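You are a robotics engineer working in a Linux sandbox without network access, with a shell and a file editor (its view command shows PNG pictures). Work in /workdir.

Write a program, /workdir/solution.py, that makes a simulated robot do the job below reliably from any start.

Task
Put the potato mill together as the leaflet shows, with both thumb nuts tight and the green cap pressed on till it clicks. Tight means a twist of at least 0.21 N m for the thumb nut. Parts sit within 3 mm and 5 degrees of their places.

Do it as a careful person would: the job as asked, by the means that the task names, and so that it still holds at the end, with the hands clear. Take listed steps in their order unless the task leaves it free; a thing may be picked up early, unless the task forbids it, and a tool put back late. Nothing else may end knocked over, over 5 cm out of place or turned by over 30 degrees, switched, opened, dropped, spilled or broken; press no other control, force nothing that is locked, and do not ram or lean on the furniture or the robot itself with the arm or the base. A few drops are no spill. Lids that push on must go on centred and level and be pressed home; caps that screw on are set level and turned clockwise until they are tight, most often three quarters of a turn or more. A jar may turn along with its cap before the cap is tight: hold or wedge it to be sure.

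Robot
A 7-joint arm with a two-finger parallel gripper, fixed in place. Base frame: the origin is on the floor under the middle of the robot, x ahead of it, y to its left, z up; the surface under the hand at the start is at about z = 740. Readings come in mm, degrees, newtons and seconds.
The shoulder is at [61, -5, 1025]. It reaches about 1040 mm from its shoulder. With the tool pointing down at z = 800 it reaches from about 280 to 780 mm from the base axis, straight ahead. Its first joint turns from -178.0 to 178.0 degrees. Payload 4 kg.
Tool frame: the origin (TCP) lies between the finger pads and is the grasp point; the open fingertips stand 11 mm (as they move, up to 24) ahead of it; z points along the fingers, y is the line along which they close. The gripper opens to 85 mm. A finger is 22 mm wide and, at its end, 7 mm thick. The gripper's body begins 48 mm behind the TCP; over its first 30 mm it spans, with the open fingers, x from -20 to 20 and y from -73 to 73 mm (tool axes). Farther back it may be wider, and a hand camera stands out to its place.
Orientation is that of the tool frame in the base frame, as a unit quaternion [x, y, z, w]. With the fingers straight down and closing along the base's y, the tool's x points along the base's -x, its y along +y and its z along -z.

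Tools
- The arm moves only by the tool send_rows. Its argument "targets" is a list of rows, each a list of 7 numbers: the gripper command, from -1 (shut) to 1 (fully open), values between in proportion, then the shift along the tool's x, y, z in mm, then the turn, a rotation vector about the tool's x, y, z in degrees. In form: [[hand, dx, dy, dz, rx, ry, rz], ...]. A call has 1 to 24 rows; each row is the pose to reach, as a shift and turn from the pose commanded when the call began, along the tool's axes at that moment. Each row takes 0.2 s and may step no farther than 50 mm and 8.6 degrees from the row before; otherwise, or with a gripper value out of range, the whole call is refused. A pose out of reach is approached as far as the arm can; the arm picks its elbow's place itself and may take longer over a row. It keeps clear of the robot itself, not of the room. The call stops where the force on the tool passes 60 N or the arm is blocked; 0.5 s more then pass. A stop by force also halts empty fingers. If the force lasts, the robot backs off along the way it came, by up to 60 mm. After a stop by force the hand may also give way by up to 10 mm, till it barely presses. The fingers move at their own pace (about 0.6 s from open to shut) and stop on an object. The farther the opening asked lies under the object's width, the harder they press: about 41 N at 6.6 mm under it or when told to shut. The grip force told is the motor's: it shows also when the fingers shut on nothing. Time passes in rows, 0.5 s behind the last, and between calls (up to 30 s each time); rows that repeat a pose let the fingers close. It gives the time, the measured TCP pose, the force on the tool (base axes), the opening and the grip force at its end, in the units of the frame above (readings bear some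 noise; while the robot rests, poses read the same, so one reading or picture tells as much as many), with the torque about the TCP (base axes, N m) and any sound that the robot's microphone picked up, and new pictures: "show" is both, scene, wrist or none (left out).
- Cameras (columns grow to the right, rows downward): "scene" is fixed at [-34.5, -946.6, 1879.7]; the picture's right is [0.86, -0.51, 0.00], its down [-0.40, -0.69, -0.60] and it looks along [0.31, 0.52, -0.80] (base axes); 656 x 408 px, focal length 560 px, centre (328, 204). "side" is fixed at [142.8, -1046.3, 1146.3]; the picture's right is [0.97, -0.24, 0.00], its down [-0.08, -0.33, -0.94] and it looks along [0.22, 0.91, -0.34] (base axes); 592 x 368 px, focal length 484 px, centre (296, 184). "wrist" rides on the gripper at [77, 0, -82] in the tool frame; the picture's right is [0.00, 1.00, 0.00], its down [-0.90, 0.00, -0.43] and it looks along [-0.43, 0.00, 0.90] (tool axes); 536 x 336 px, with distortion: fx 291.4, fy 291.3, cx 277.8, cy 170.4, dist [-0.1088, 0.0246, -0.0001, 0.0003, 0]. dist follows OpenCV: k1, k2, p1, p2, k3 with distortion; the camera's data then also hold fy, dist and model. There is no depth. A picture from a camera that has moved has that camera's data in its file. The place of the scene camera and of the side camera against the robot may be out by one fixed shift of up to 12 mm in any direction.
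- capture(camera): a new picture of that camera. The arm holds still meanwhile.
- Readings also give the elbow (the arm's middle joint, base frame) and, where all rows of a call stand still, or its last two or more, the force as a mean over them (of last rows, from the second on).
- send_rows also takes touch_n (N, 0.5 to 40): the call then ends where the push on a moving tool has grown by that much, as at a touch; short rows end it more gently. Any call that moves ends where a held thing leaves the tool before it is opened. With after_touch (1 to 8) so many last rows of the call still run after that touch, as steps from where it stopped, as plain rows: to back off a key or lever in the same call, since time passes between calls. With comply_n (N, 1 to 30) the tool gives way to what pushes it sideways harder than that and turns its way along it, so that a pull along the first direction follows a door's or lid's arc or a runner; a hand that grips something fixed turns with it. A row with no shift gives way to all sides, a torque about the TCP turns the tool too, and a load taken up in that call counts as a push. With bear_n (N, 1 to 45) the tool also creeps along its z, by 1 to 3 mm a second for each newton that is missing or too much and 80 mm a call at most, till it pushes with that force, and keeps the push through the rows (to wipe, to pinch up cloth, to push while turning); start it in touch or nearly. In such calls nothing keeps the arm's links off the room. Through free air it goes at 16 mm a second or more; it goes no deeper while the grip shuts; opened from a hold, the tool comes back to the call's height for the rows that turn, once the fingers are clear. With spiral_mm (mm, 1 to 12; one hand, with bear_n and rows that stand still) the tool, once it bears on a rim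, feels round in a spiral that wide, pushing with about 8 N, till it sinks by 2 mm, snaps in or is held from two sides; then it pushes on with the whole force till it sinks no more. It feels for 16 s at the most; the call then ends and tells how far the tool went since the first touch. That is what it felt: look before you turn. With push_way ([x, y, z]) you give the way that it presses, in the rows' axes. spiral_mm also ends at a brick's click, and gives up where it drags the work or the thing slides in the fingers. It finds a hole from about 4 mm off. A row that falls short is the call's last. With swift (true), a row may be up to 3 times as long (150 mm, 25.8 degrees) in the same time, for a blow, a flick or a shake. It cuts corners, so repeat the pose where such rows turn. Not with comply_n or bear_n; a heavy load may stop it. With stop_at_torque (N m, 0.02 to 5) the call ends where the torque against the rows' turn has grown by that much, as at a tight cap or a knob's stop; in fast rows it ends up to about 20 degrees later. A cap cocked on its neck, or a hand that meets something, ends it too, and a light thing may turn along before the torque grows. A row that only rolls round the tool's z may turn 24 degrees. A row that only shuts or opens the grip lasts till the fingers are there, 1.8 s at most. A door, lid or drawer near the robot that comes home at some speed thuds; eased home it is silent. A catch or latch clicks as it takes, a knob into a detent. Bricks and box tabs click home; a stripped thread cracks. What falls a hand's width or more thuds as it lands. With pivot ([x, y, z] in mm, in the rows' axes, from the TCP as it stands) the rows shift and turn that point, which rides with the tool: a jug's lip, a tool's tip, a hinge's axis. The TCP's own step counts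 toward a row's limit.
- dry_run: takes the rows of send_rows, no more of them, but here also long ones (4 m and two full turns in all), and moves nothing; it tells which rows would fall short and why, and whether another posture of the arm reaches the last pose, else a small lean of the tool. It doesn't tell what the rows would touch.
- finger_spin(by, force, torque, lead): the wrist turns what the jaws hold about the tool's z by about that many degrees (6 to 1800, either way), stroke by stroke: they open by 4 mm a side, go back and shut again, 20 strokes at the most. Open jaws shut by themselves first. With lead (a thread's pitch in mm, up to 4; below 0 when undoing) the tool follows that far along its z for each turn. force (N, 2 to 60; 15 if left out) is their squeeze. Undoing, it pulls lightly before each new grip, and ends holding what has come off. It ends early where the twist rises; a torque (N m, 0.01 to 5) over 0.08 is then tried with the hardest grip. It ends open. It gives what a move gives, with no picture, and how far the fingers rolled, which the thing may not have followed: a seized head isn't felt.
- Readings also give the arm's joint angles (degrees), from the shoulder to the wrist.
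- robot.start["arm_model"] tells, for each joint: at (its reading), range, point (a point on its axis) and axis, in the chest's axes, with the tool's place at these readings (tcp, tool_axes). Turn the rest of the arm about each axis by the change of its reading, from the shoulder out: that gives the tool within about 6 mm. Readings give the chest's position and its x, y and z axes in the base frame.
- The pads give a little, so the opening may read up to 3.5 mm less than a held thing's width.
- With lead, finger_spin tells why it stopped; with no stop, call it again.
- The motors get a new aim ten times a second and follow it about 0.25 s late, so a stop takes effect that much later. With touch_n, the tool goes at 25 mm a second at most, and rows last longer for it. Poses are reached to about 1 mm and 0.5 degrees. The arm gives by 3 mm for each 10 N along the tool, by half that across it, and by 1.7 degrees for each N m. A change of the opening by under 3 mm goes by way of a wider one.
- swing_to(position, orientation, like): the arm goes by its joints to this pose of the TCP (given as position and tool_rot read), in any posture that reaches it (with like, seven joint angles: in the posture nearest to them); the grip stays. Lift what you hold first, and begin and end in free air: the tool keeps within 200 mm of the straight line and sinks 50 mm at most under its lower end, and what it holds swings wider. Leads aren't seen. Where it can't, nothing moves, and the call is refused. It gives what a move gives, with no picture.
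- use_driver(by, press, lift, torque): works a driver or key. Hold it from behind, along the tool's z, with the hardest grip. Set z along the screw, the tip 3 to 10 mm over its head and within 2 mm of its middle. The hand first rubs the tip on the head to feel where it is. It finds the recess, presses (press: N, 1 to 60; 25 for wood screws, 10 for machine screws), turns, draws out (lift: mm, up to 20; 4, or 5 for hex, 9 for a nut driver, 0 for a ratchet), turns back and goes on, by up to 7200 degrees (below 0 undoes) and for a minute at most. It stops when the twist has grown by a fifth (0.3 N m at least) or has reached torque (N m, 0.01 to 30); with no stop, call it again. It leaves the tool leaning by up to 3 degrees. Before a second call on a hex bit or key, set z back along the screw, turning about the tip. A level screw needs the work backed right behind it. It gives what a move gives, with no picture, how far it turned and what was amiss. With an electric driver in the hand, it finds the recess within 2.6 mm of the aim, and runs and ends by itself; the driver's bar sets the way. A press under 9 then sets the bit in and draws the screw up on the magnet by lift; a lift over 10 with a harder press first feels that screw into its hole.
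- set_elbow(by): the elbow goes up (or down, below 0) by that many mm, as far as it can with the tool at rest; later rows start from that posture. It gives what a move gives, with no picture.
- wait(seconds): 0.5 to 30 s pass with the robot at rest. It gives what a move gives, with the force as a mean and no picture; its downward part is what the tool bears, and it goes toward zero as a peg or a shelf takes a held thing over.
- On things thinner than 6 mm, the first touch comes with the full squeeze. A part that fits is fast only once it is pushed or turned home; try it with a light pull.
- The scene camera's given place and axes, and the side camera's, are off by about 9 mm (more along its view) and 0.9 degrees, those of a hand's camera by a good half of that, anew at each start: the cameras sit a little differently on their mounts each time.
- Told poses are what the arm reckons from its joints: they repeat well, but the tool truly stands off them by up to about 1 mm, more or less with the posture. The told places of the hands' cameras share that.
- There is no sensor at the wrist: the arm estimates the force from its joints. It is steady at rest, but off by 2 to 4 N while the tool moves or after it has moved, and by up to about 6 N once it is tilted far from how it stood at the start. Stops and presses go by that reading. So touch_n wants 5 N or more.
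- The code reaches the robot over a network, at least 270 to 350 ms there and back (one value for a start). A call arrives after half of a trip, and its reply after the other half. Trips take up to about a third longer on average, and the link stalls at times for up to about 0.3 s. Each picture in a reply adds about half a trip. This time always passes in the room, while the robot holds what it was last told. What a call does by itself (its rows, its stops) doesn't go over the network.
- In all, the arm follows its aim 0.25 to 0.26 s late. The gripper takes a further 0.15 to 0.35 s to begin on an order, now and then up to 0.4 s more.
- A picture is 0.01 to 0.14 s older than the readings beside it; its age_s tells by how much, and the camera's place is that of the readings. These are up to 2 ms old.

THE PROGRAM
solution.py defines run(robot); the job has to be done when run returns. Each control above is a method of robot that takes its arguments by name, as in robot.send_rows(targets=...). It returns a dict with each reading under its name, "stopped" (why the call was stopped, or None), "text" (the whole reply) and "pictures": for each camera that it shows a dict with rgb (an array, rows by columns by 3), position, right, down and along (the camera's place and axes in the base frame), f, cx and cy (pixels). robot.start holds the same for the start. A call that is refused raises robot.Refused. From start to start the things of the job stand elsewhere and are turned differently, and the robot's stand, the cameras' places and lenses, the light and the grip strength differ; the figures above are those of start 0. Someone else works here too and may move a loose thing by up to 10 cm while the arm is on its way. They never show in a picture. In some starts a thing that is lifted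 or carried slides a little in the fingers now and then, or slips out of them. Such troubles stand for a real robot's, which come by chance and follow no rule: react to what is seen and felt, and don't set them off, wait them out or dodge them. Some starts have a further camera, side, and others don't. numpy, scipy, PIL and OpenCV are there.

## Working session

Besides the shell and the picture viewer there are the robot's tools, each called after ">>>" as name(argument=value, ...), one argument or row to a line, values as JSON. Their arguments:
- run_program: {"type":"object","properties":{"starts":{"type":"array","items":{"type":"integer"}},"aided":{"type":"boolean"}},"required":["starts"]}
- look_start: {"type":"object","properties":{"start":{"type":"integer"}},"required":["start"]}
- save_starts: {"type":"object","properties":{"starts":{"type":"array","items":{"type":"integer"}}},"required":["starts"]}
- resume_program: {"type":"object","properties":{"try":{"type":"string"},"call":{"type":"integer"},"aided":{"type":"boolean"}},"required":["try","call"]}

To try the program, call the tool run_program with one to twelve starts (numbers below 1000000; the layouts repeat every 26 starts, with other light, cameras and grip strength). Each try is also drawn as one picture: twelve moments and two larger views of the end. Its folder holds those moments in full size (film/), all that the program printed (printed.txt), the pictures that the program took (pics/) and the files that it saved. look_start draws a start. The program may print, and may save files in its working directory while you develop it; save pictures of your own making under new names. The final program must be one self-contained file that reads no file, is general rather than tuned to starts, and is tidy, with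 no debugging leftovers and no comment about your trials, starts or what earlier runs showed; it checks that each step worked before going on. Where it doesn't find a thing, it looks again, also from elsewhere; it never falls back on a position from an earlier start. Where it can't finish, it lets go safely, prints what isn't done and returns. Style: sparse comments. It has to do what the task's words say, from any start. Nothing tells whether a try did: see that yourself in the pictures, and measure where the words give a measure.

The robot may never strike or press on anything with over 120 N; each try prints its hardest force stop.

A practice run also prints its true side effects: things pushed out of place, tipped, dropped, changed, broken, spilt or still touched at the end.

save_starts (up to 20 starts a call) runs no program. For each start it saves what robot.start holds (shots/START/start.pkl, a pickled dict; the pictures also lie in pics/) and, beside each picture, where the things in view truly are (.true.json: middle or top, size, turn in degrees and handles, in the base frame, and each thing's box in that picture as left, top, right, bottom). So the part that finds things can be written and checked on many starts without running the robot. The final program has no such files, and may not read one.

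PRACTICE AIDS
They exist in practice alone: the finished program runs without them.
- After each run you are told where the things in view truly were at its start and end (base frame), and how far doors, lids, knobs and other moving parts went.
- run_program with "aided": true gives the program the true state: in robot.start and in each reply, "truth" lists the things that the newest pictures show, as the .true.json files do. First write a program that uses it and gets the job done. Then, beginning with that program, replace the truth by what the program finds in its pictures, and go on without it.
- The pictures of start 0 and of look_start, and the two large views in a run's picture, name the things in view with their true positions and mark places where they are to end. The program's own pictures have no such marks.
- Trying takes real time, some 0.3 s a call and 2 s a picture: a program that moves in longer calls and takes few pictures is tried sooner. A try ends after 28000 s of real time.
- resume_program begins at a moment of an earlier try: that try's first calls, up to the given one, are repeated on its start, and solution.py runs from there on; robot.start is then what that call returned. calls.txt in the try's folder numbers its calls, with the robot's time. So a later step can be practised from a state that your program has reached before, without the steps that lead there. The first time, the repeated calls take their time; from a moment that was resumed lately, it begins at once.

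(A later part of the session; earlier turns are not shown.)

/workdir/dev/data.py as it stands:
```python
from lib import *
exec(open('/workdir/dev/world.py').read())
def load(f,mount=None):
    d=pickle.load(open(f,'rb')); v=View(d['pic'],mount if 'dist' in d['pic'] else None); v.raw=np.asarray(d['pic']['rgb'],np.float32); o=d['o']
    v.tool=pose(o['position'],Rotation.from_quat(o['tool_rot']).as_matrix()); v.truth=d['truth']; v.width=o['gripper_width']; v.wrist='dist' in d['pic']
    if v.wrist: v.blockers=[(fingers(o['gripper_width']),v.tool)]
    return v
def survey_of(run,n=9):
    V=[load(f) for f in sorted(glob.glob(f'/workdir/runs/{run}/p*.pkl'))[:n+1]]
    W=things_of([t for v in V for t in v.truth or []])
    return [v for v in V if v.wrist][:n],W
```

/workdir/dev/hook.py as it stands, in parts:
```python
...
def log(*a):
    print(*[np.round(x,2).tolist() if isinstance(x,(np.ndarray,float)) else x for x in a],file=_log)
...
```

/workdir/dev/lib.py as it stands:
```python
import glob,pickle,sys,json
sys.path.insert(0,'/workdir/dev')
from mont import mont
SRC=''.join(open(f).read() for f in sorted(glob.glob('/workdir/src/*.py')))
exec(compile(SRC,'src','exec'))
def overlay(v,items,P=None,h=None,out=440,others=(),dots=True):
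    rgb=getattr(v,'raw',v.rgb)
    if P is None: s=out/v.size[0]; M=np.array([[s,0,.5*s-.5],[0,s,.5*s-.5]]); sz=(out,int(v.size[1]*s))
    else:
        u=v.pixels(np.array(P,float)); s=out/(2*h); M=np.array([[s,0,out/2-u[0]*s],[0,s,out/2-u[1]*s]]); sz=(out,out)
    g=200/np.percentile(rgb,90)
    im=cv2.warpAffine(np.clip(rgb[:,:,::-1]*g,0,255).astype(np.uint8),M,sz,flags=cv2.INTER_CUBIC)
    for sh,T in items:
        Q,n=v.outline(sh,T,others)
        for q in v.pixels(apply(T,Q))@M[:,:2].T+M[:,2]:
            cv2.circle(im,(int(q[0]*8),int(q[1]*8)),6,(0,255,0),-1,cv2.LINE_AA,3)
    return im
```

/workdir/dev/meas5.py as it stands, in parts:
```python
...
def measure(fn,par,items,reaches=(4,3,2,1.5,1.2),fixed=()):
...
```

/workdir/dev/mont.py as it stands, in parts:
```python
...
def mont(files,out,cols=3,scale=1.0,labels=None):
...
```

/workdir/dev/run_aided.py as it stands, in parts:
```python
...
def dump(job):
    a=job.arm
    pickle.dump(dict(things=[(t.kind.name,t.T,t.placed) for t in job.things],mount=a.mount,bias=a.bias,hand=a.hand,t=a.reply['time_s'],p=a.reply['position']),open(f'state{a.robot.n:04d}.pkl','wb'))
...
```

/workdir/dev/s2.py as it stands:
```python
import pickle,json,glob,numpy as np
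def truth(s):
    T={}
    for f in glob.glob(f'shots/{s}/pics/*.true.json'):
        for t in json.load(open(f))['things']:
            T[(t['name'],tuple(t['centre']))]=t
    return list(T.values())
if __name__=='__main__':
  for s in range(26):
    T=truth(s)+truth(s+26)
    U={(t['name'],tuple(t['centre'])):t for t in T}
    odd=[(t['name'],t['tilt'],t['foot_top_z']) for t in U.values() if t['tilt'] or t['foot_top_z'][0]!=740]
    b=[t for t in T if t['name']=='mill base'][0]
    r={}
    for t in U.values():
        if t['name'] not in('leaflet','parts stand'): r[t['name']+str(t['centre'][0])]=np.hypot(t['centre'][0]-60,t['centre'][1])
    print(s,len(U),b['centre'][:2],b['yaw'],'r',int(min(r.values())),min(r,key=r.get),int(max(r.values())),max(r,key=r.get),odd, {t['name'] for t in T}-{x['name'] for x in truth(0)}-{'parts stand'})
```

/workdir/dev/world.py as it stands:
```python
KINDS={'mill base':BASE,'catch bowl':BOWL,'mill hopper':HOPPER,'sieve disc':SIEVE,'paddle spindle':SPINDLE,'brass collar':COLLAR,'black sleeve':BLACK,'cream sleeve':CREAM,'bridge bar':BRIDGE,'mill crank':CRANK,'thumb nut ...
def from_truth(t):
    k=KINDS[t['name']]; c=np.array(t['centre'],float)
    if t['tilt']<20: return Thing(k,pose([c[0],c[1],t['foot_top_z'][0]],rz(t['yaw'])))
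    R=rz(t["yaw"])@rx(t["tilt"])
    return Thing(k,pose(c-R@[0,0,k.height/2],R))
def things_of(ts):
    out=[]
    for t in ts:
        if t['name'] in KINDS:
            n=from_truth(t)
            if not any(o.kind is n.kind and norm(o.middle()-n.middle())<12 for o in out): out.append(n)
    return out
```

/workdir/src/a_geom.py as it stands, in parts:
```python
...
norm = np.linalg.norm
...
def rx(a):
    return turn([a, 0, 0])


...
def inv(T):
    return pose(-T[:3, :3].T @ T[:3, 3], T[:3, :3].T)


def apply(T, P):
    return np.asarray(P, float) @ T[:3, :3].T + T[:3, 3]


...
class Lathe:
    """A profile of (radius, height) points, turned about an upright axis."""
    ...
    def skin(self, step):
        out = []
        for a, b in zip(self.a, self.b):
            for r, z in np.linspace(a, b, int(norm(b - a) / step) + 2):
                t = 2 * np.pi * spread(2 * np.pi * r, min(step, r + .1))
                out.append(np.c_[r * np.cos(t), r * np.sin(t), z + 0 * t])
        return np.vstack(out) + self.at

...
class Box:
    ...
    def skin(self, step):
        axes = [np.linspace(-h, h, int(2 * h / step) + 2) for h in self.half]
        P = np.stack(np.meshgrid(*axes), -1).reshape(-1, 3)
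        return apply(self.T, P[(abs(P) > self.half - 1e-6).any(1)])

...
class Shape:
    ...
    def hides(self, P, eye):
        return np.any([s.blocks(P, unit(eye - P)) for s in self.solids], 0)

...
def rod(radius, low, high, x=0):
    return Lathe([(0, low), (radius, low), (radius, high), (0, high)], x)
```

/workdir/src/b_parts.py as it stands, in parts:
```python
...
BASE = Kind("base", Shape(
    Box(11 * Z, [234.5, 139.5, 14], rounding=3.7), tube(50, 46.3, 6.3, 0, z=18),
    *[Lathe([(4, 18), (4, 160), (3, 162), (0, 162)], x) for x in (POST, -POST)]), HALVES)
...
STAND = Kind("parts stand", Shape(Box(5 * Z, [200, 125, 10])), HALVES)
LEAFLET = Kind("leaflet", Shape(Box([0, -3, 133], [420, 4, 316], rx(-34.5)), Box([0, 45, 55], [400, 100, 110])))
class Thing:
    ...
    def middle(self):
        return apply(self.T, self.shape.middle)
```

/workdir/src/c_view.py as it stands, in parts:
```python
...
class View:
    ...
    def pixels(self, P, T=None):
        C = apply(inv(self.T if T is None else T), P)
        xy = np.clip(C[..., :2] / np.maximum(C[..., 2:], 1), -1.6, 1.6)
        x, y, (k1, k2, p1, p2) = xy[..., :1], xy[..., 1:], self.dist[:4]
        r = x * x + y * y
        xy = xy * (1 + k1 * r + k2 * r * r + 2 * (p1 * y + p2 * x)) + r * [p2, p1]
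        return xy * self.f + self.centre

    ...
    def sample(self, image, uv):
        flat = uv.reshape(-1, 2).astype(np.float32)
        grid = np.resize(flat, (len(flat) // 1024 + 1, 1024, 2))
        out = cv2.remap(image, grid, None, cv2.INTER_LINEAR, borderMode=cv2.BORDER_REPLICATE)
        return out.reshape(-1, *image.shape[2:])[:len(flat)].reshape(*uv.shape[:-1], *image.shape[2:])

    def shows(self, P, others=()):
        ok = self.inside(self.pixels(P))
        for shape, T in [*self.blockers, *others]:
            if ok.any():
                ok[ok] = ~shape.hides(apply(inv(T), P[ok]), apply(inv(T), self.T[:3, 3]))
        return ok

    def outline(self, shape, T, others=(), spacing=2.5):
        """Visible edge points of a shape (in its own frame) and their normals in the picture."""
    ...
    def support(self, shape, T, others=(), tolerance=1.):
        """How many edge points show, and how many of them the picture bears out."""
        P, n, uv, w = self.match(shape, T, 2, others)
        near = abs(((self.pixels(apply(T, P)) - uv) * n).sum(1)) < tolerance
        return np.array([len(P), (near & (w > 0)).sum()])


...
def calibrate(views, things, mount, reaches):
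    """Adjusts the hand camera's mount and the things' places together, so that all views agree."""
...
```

View /workdir/view/a.png

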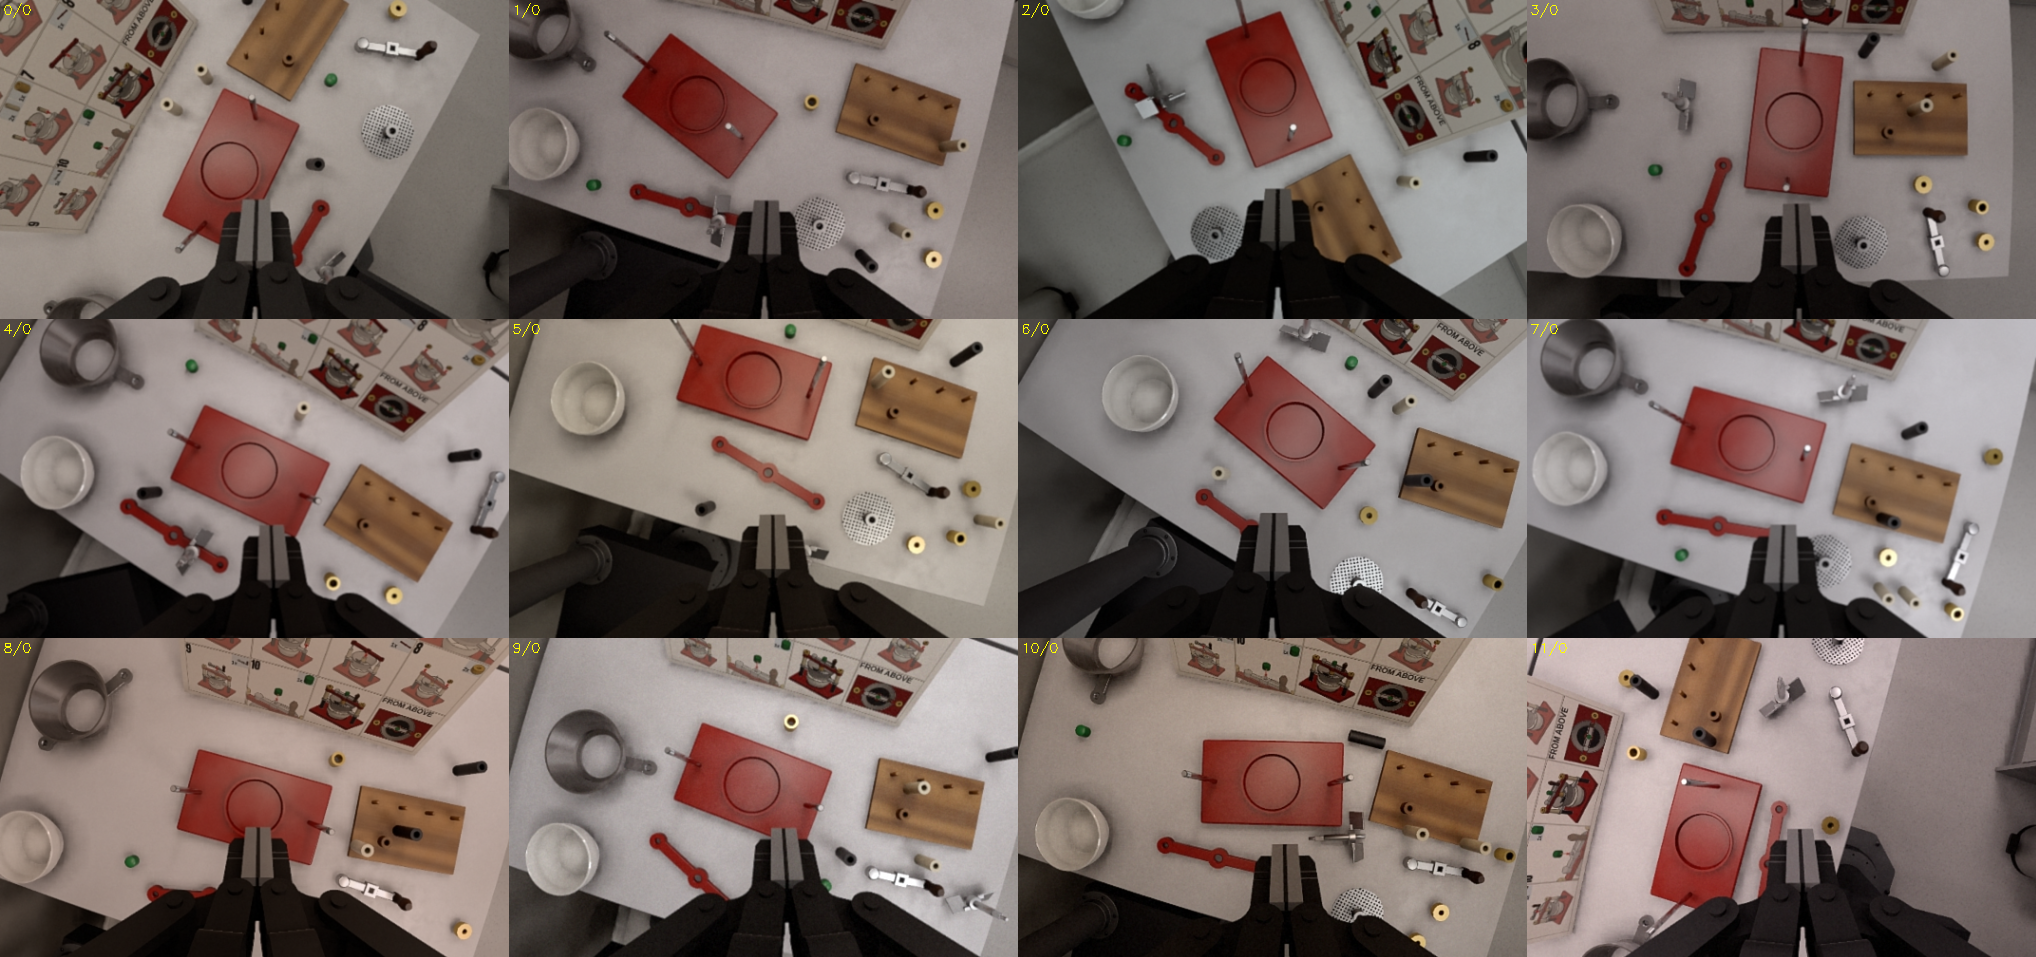

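```bash
cd /workdir && export OMP_NUM_THREADS=1 OPENBLAS_NUM_THREADS=1
cat > dev/prep.py <<'E'
# calibrated survey data cached for offline perception tests
from data import *
def survey_data(run):
    V,W=survey_of(run); import os
    f=f'/workdir/runs/{run}/prep.pkl'
    if not os.path.exists(f):
        base=[t for t in W if t.kind is BASE]
        m=calibrate(V,base,np.eye(4),(12,8,5,3,2))
        m=calibrate(V,[t for t in W if t.kind is not LEAFLET and t.T[2,2]>.9],m,(3,2,1.5,1.2))
        pickle.dump((m,[t.T for t in W]),open(f,'wb'))
    m,Ts=pickle.load(open(f,'rb'))
    for v in V: v.T=v.told@m
    for t,T in zip(W,Ts): t.T=T
    return V,W,m
E
cat > dev/t1.py <<'E'
from prep import *
import matplotlib
E
python dev/t1.py 2>&1 | tail -1
cat > dev/t1.py <<'E'
from prep import *
from collections import defaultdict
S=defaultdict(list)
for s in range(12):
    V,W,m=survey_data(f'008_start{s}')
    base=[t for t in W if t.kind is BASE][0]
    for v in V:
        g=np.mgrid[-330:330:12,-330:330:12].reshape(2,-1).T; P=np.c_[g+base.T[:2,3],np.full(len(g),740.)]
        P=P[v.shows(P)]
        c=v.sample(v.rgb,v.pixels(P)); c=c[c.sum(1)>np.percentile(c.sum(1),55)]; white=np.median(c,0)
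        L=np.log((v.rgb+4)/(white+4)); F=np.dstack([L[...,1],L[...,0]-L[...,1],L[...,1]-L[...,2]])
        S['table'].append(v.sample(F,v.pixels(P[v.shows(P,[(t.shape,t.T) for t in W])]))[::9])
        for t in W:
            if t.kind is LEAFLET: P=apply(t.T,t.shape.solids[0].skin(15))
            else: P=apply(t.T,t.shape.cloud)
            eye=apply(inv(t.T),v.T[:3,3]); P=P[~t.shape.hides(apply(inv(t.T),P),eye)]
            P=P[v.shows(P,[(o.shape,o.T) for o in W if o is not t and norm(o.middle()-t.middle())<250])]
            if len(P)>10: 
                f=v.sample(F,v.pixels(P)); S[t.kind.name].append(f[np.random.choice(len(f),60)])
    print(s,white.round(),m[:3,3].round(1),flush=True)
ims=[];L=[]
for k,a in S.items():
    a=np.vstack(a); print(k,np.percentile(a,[10,25,50,75,90],axis=0).T.round(2).tolist())
    im=np.zeros((300,600,3),np.uint8)
    h=np.histogram2d(-a[:,2],a[:,1],300,[[-1.5,.5],[-1.2,1.8]])[0]; h2=np.histogram2d(-a[:,0],a[:,1]+a[:,2],300,[[-1,3],[-1,2]])[0]
    H=np.hstack([cv2.GaussianBlur(x,(0,0),1.5) for x in (h,h2)]); im[:]=(255*(H/H.max())**.4)[...,None]
    cv2.line(im,(120,0),(120,300),(0,0,160)); cv2.line(im,(0,225),(300,225),(0,0,160)); cv2.line(im,(400,0),(400,300),(0,120,0)); cv2.line(im,(300,75),(600,75),(0,120,0))
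    ims.append(im); L.append(k)
mont(ims,'view/a.png',4,.8,L)
E
time python dev/t1.py
```

```text
ModuleNotFoundError: No module named 'matplotlib'
0 [170. 161. 153.] [3.7 0.7 6.8]
1 [140. 128. 124.] [ 3.5 -1.4 -4.3]
2 [130. 128. 124.] [ 1.3  6.  -0.2]
3 [141. 132. 129.] [-1.5 -1.9  3.7]
4 [166. 155. 152.] [-3.6 -4.9 -7.5]
5 [176. 163. 149.] [ 0.9  1.8 -1.5]
6 [162. 157. 156.] [3.2 2.3 5. ]
7 [175. 170. 174.] [ 3.3 -2.7 -0.8]
8 [172. 151. 140.] [ 1.4  3.5 -6.3]
9 [168. 161. 159.] [-4.3  2.7 -5.2]
10 [178. 160. 148.] [ 0.  -4.3 -1.9]
11 [190. 173. 171.] [-2.5  2.6 -1.3]
table [[-0.44, -0.17, -0.04, 0.02, 0.07], [-0.01, -0.0, 0.0, 0.01, 0.03], [-0.01, -0.0, 0.0, 0.01, 0.02]]
base [[-1.82, -1.38, -0.95, -0.65, -0.47], [0.15, 0.36, 0.59, 0.88, 1.27], [0.01, 0.03, 0.06, 0.11, 0.22]]
hopper [[-1.25, -0.94, -0.73, -0.53, -0.4], [0.02, 0.03, 0.05, 0.07, 0.09], [-0.0, 0.01, 0.02, 0.04, 0.07]]
sieve disc [[-0.77, -0.35, -0.11, 0.05, 0.16], [-0.03, -0.02, -0.01, 0.01, 0.03], [-0.02, -0.02, -0.01, 0.0, 0.02]]
spindle [[-0.92, -0.59, -0.37, -0.22, -0.05], [-0.01, 0.0, 0.02, 0.04, 0.07], [-0.01, -0.0, 0.0, 0.01, 0.03]]
cream sleeve [[-0.84, -0.52, -0.31, -0.11, -0.0], [0.02, 0.03, 0.05, 0.09, 0.17], [0.04, 0.06, 0.12, 0.17, 0.28]]
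black sleeve [[-2.32, -1.81, -1.19, -0.61, -0.35], [0.0, 0.02, 0.05, 0.12, 0.21], [-0.01, -0.0, 0.01, 0.05, 0.15]]
bridge [[-1.94, -1.56, -1.05, -0.69, -0.51], [0.19, 0.31, 0.57, 0.96, 1.36], [0.01, 0.02, 0.06, 0.12, 0.22]]
crank [[-1.54, -0.7, -0.4, -0.15, 0.04], [-0.03, -0.01, 0.01, 0.03, 0.22], [-0.02, -0.01, -0.0, 0.02, 0.1]]
thumb nut [[-0.98, -0.56, -0.29, -0.01, 0.16], [0.04, 0.06, 0.09, 0.14, 0.2], [0.13, 0.17, 0.26, 0.48, 0.66]]
cap [[-0.79, -0.6, -0.45, -0.33, -0.23], [-0.76, -0.53, -0.26, -0.15, -0.09], [0.08, 0.13, 0.23, 0.43, 0.6]]
leaflet [[-1.25, -0.64, -0.22, -0.12, -0.05], [0.01, 0.02, 0.03, 0.09, 0.42], [0.03, 0.04, 0.05, 0.08, 0.14]]
parts stand [[-0.96, -0.7, -0.56, -0.44, -0.36], [0.09, 0.17, 0.25, 0.28, 0.32], [0.08, 0.16, 0.32, 0.37, 0.41]]
bowl [[-0.38, -0.25, -0.13, -0.05, 0.0], [-0.01, 0.0, 0.01, 0.01, 0.02], [0.01, 0.02, 0.03, 0.04, 0.05]]
brass collar [[-1.07, -0.63, -0.4, -0.14, 0.09], [0.04, 0.06, 0.1, 0.17, 0.23], [0.14, 0.18, 0.33, 0.56, 0.71]]
real	0m41.455s
user	0m40.802s
sys	0m0.230s
```

View /workdir/view/a.png

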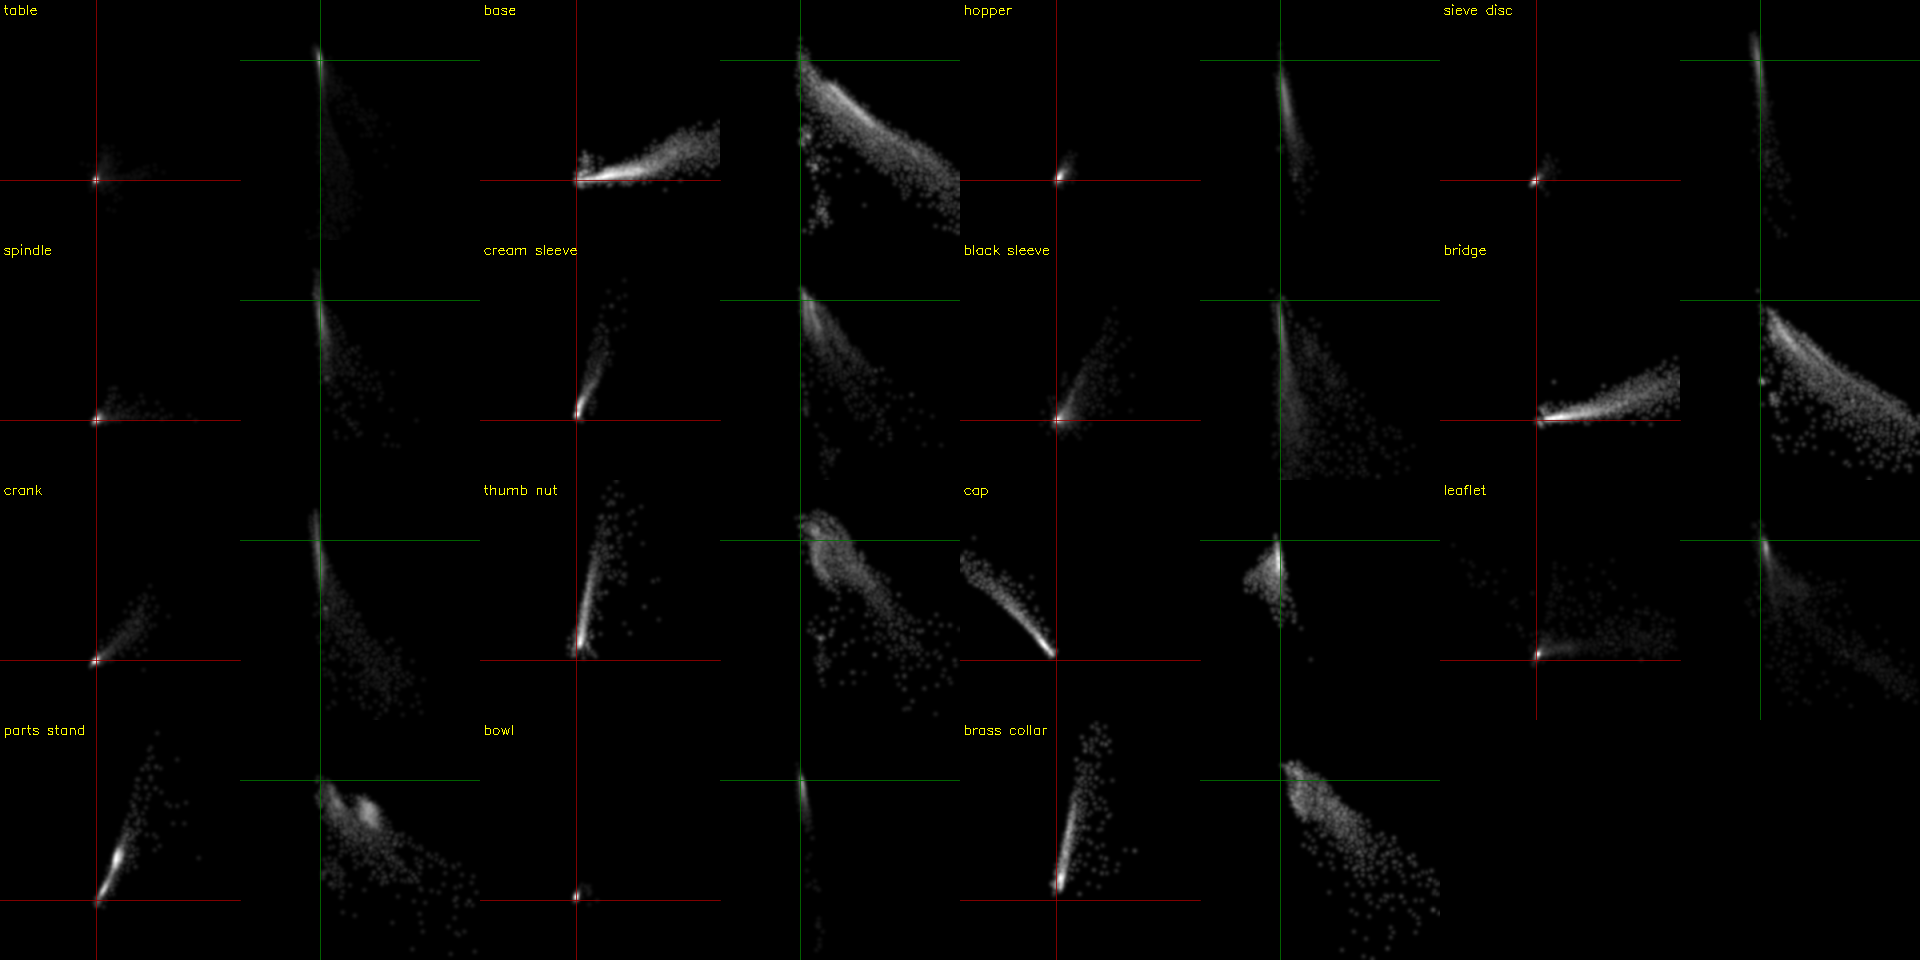

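```bash
cd /workdir && export OMP_NUM_THREADS=1 OPENBLAS_NUM_THREADS=1 && cat > dev/t1.py <<'E'
from meas5 import *
from prep import survey_data
from s2 import truth
for s in (2,10): print([t for t in truth(s) if 'spindle' in t['name']])
def leaflet(p): return [Box([0,p.y,p.z],[p.w,p.t,p.l],rx(-p.a))]
def stand(p): return [Box([0,0,5],[p.w,p.d,10])]+[rod(p.pr,10,p.ph,0) for _ in ()]
it=[];ims=[]
for s in (0,3,5,8,9):
    V,W,m=survey_data(f'008_start{s}')
    L=[t for t in W if t.kind is LEAFLET]
    if L:
        L=L[0]; sh=Shape(L.shape.solids[0])
        c=sorted(V,key=lambda v:-len(v.outline(sh,L.T)[0]))[:1]
        ims+=[overlay(v,[(sh,L.T)],out=660) for v in c]
    for S in [t for t in W if t.kind is STAND][:1]:
        v=min(V,key=lambda v:norm(v.pixels(S.middle())-[270,120]))
        im=overlay(v,[(S.shape,S.T)],S.middle(),90,out=413); 
        u=(v.pixels(apply(S.T,[[60,0,10],[0,40,10]]))-v.pixels(S.middle()))*413/180+206
        for q,c in zip(u,[(0,0,255),(255,0,0)]): cv2.circle(im,tuple(map(int,q)),3,c,-1)
        ims.append(im)
mont(ims,'view/a.png',3)
E
python dev/t1.py
```

```text
[{'name': 'paddle spindle', 'centre': [400.0, 556.0, 753.0], 'size': [84.0, 24.0, 95.0], 'yaw': 177.0, 'tilt': 102, 'foot_top_z': [725.0, 780.0], 'box': [218, 156, 253, 187]}]
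[{'name': 'paddle spindle', 'centre': [319.0, 423.0, 749.0], 'size': [84.0, 24.0, 95.0], 'yaw': -71.0, 'tilt': 97, 'foot_top_z': [728.0, 769.0], 'box': [321, 226, 373, 267]}]
```

View /workdir/view/a.png

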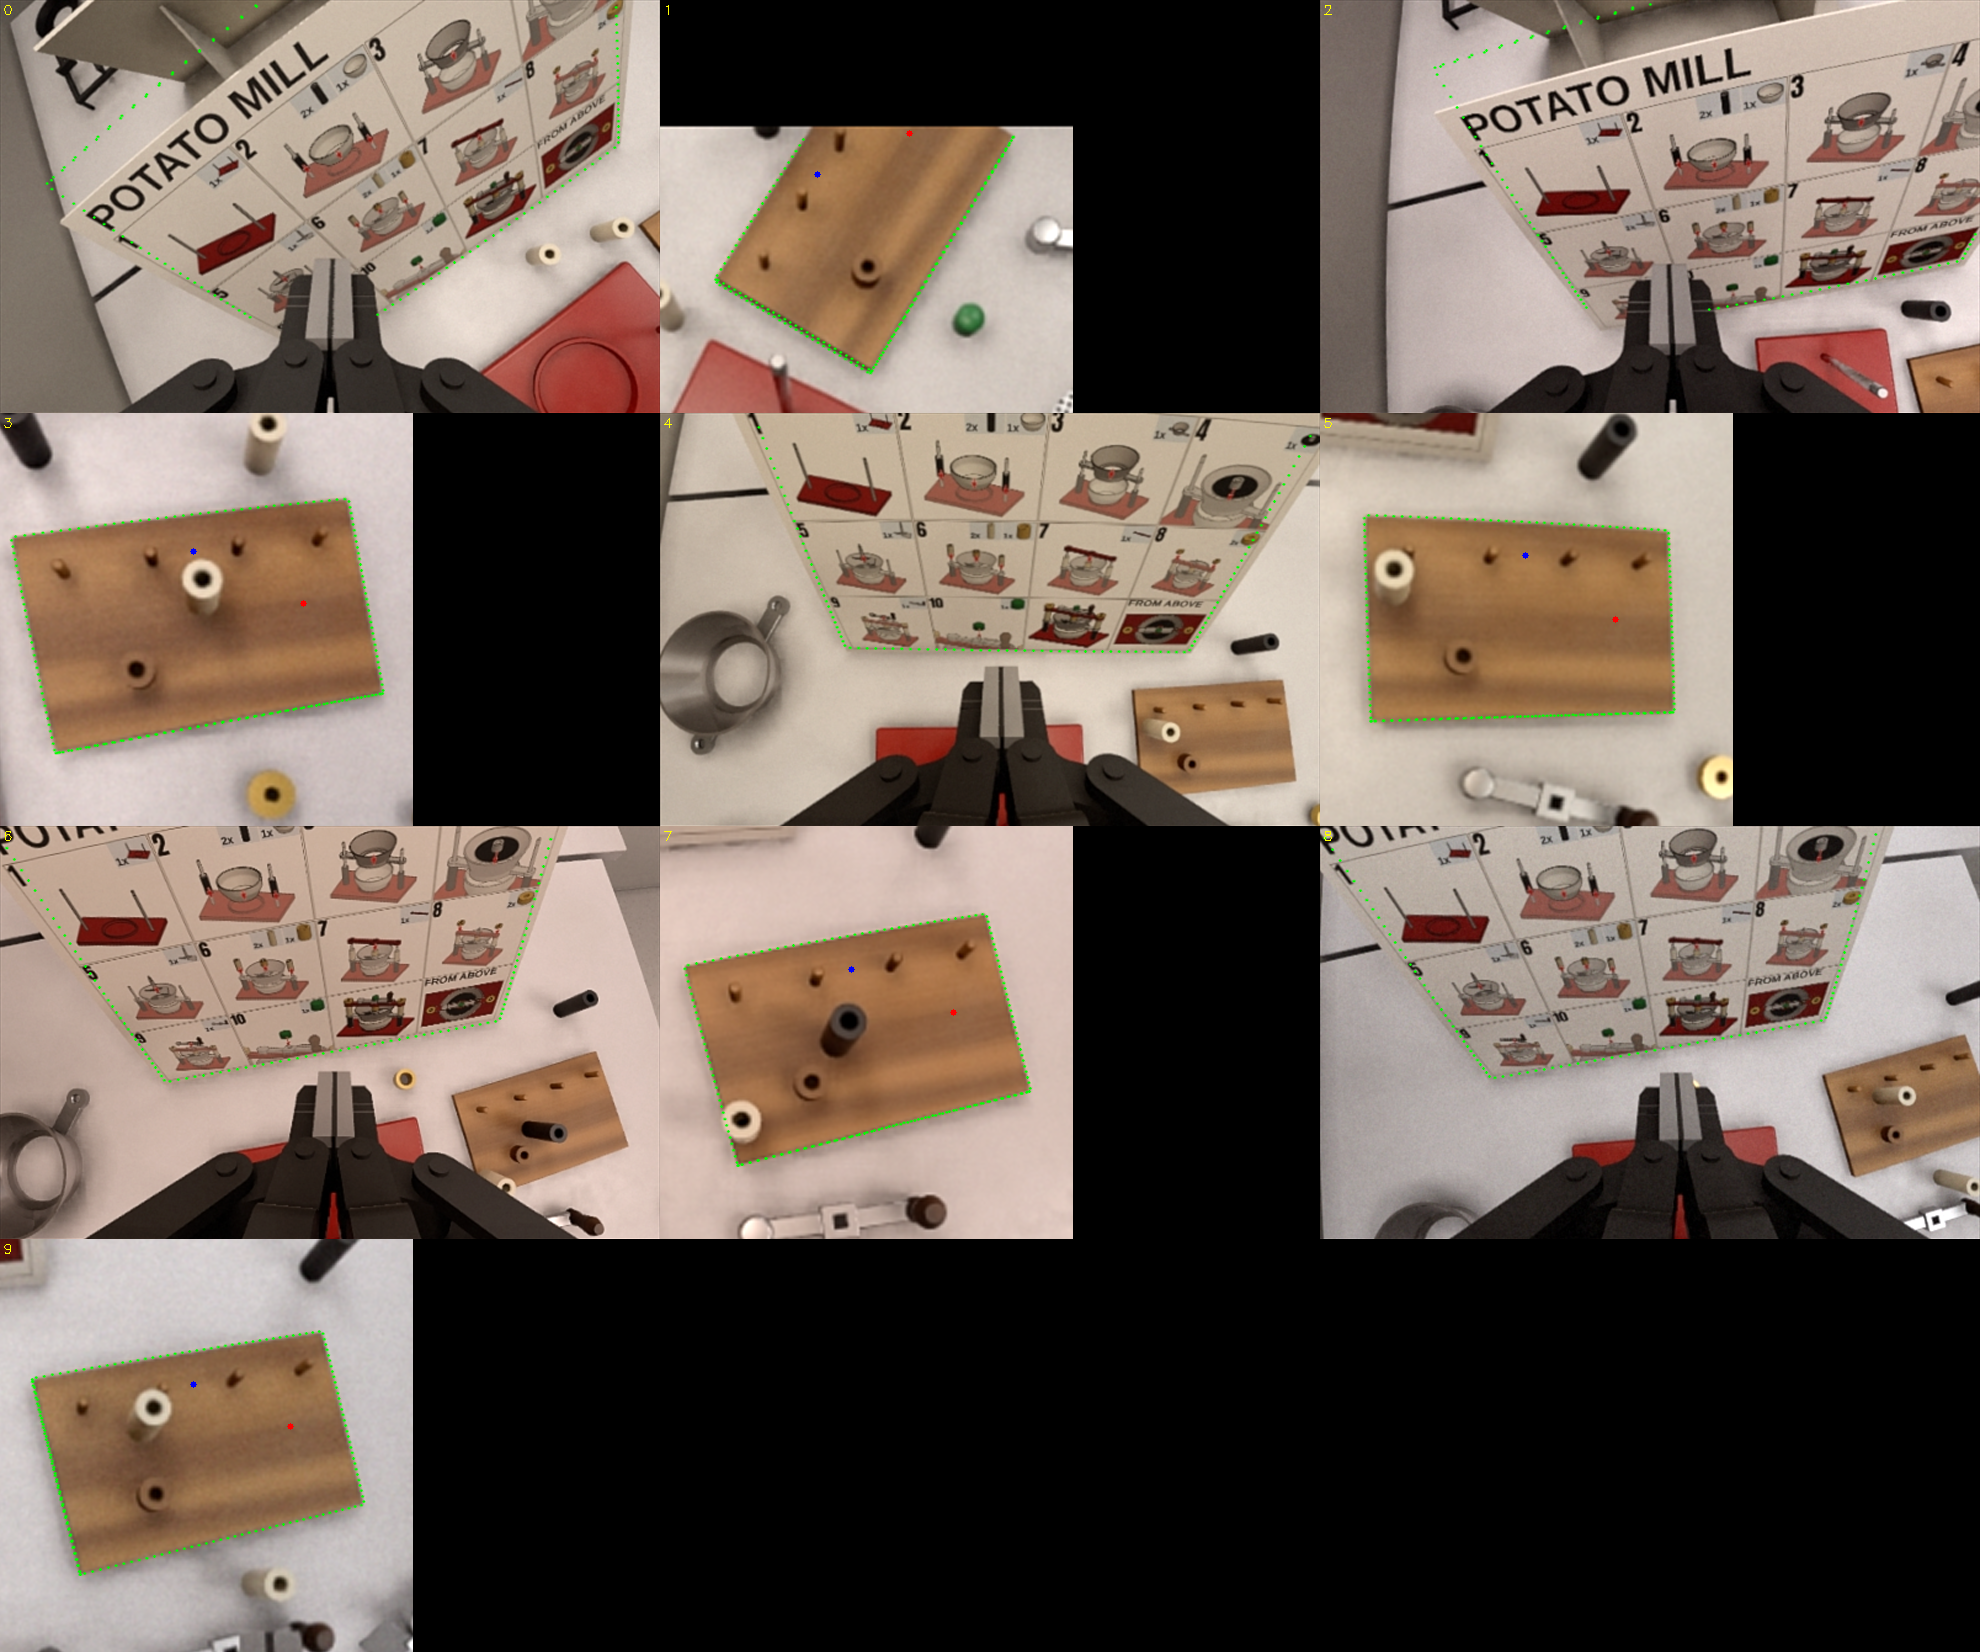

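```bash
cd /workdir && export OMP_NUM_THREADS=1 OPENBLAS_NUM_THREADS=1 && cat > dev/t1.py <<'E'
from meas5 import *
from prep import survey_data
def leaflet(p): return [Box(np.array([0,p.y,p.z])+rx(-p.a)@[0,0,p.l/2],[p.w,p.t,p.l],rx(-p.a))]
def stand(p): return [Box([0,0,5],[200,125,10])]+[Lathe([(p.pr,10),(p.pr,p.ph),(0,p.ph)],0) for _ in ()]
class Off(Lathe):
    def __init__(s,prof,x,y): Lathe.__init__(s,prof,x); s.at=np.array([x,y,0.])
def stand(p): return [Box([0,0,5],[200,125,10])]+[Off([(p.pr,10),(p.pr,p.ph),(0,p.ph)],p.x0+k*p.dx,p.py) for k in (-1.5,-.5,.5,1.5)]+[Off([(p.sr,10),(p.sr,p.sh),(p.sb,p.sh),(p.sb,10)],p.sx,p.sy)]
it=[];st=[]
for s in (0,3,5,8,9,4,6):
    V,W,m=survey_data(f'008_start{s}')
    for L in [t for t in W if t.kind is LEAFLET][:1]:
        sh=Shape(L.shape.solids[0])
        it+=[(v,L.T,[.5,.5,.3,.1,.1,.3]) for v in sorted(V,key=lambda v:-len(v.outline(sh,L.T)[0]))[:2]]
    for S in [t for t in W if t.kind is STAND][:1]:
        st+=[(v,S.T,[.5,.5,.1,.1,.1,.3]) for v in sorted(V,key=lambda v:-len(v.outline(S.shape,S.T)[0]))[:3]]
import io,contextlib
sh,Ts=measure(stand,dict(pr=3.5,ph=32,x0=0,dx=50,py=37,sr=9,sh=24,sb=4.5,sx=-45,sy=-28),st,(4,3,2,1.5))
ims=[overlay(v,[(sh,T)],apply(T,sh.middle),90,out=413) for T,(v,*_) in list(zip(Ts,st))[::5]]
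for a in (28,30,32):
  print(a,[sum(v.support(Shape(*leaflet(type('p',(),dict(y=y,z=1,a=a,l=l,w=420,t=3)))),T,tolerance=2)[1] for v,T,_ in it) for y in (-96,-92) for l in (297,305,312)])
sh,Ts=measure(leaflet,dict(y=-95,z=1,a=30,l=305,w=420,t=3),it,(10,8,5,3,2,1.5),fixed=('t',))
ims+=[overlay(v,[(sh,T)],out=660) for T,(v,*_) in list(zip(Ts,it))[:8:2]]
mont(ims,'view/a.png',3)
E
python dev/t1.py | grep -v '^ \['
```

```text
stand 21 views {'pr': 3.3, 'ph': 34.3, 'x0': -0.1, 'dx': 50.0, 'py': 37.5, 'sr': 6.3, 'sh': 21.7, 'sb': 4.2, 'sx': -44.4, 'sy': -27.0}
[[ 0.1 -0.2 -0.   0.  -0.  -0. ]
28 [np.int64(921), np.int64(903), np.int64(863), np.int64(1008), np.int64(1015), np.int64(1000)]
30 [np.int64(1089), np.int64(1099), np.int64(1068), np.int64(998), np.int64(966), np.int64(947)]
32 [np.int64(1000), np.int64(962), np.int64(946), np.int64(1077), np.int64(1051), np.int64(1025)]
leaflet 14 views {'y': -90.0, 'z': 4.9, 'a': 29.0, 'l': 296.5, 'w': 420.8}
[[ 0.1 -0.5 -0.1 -0.   0.  -0.2]
```

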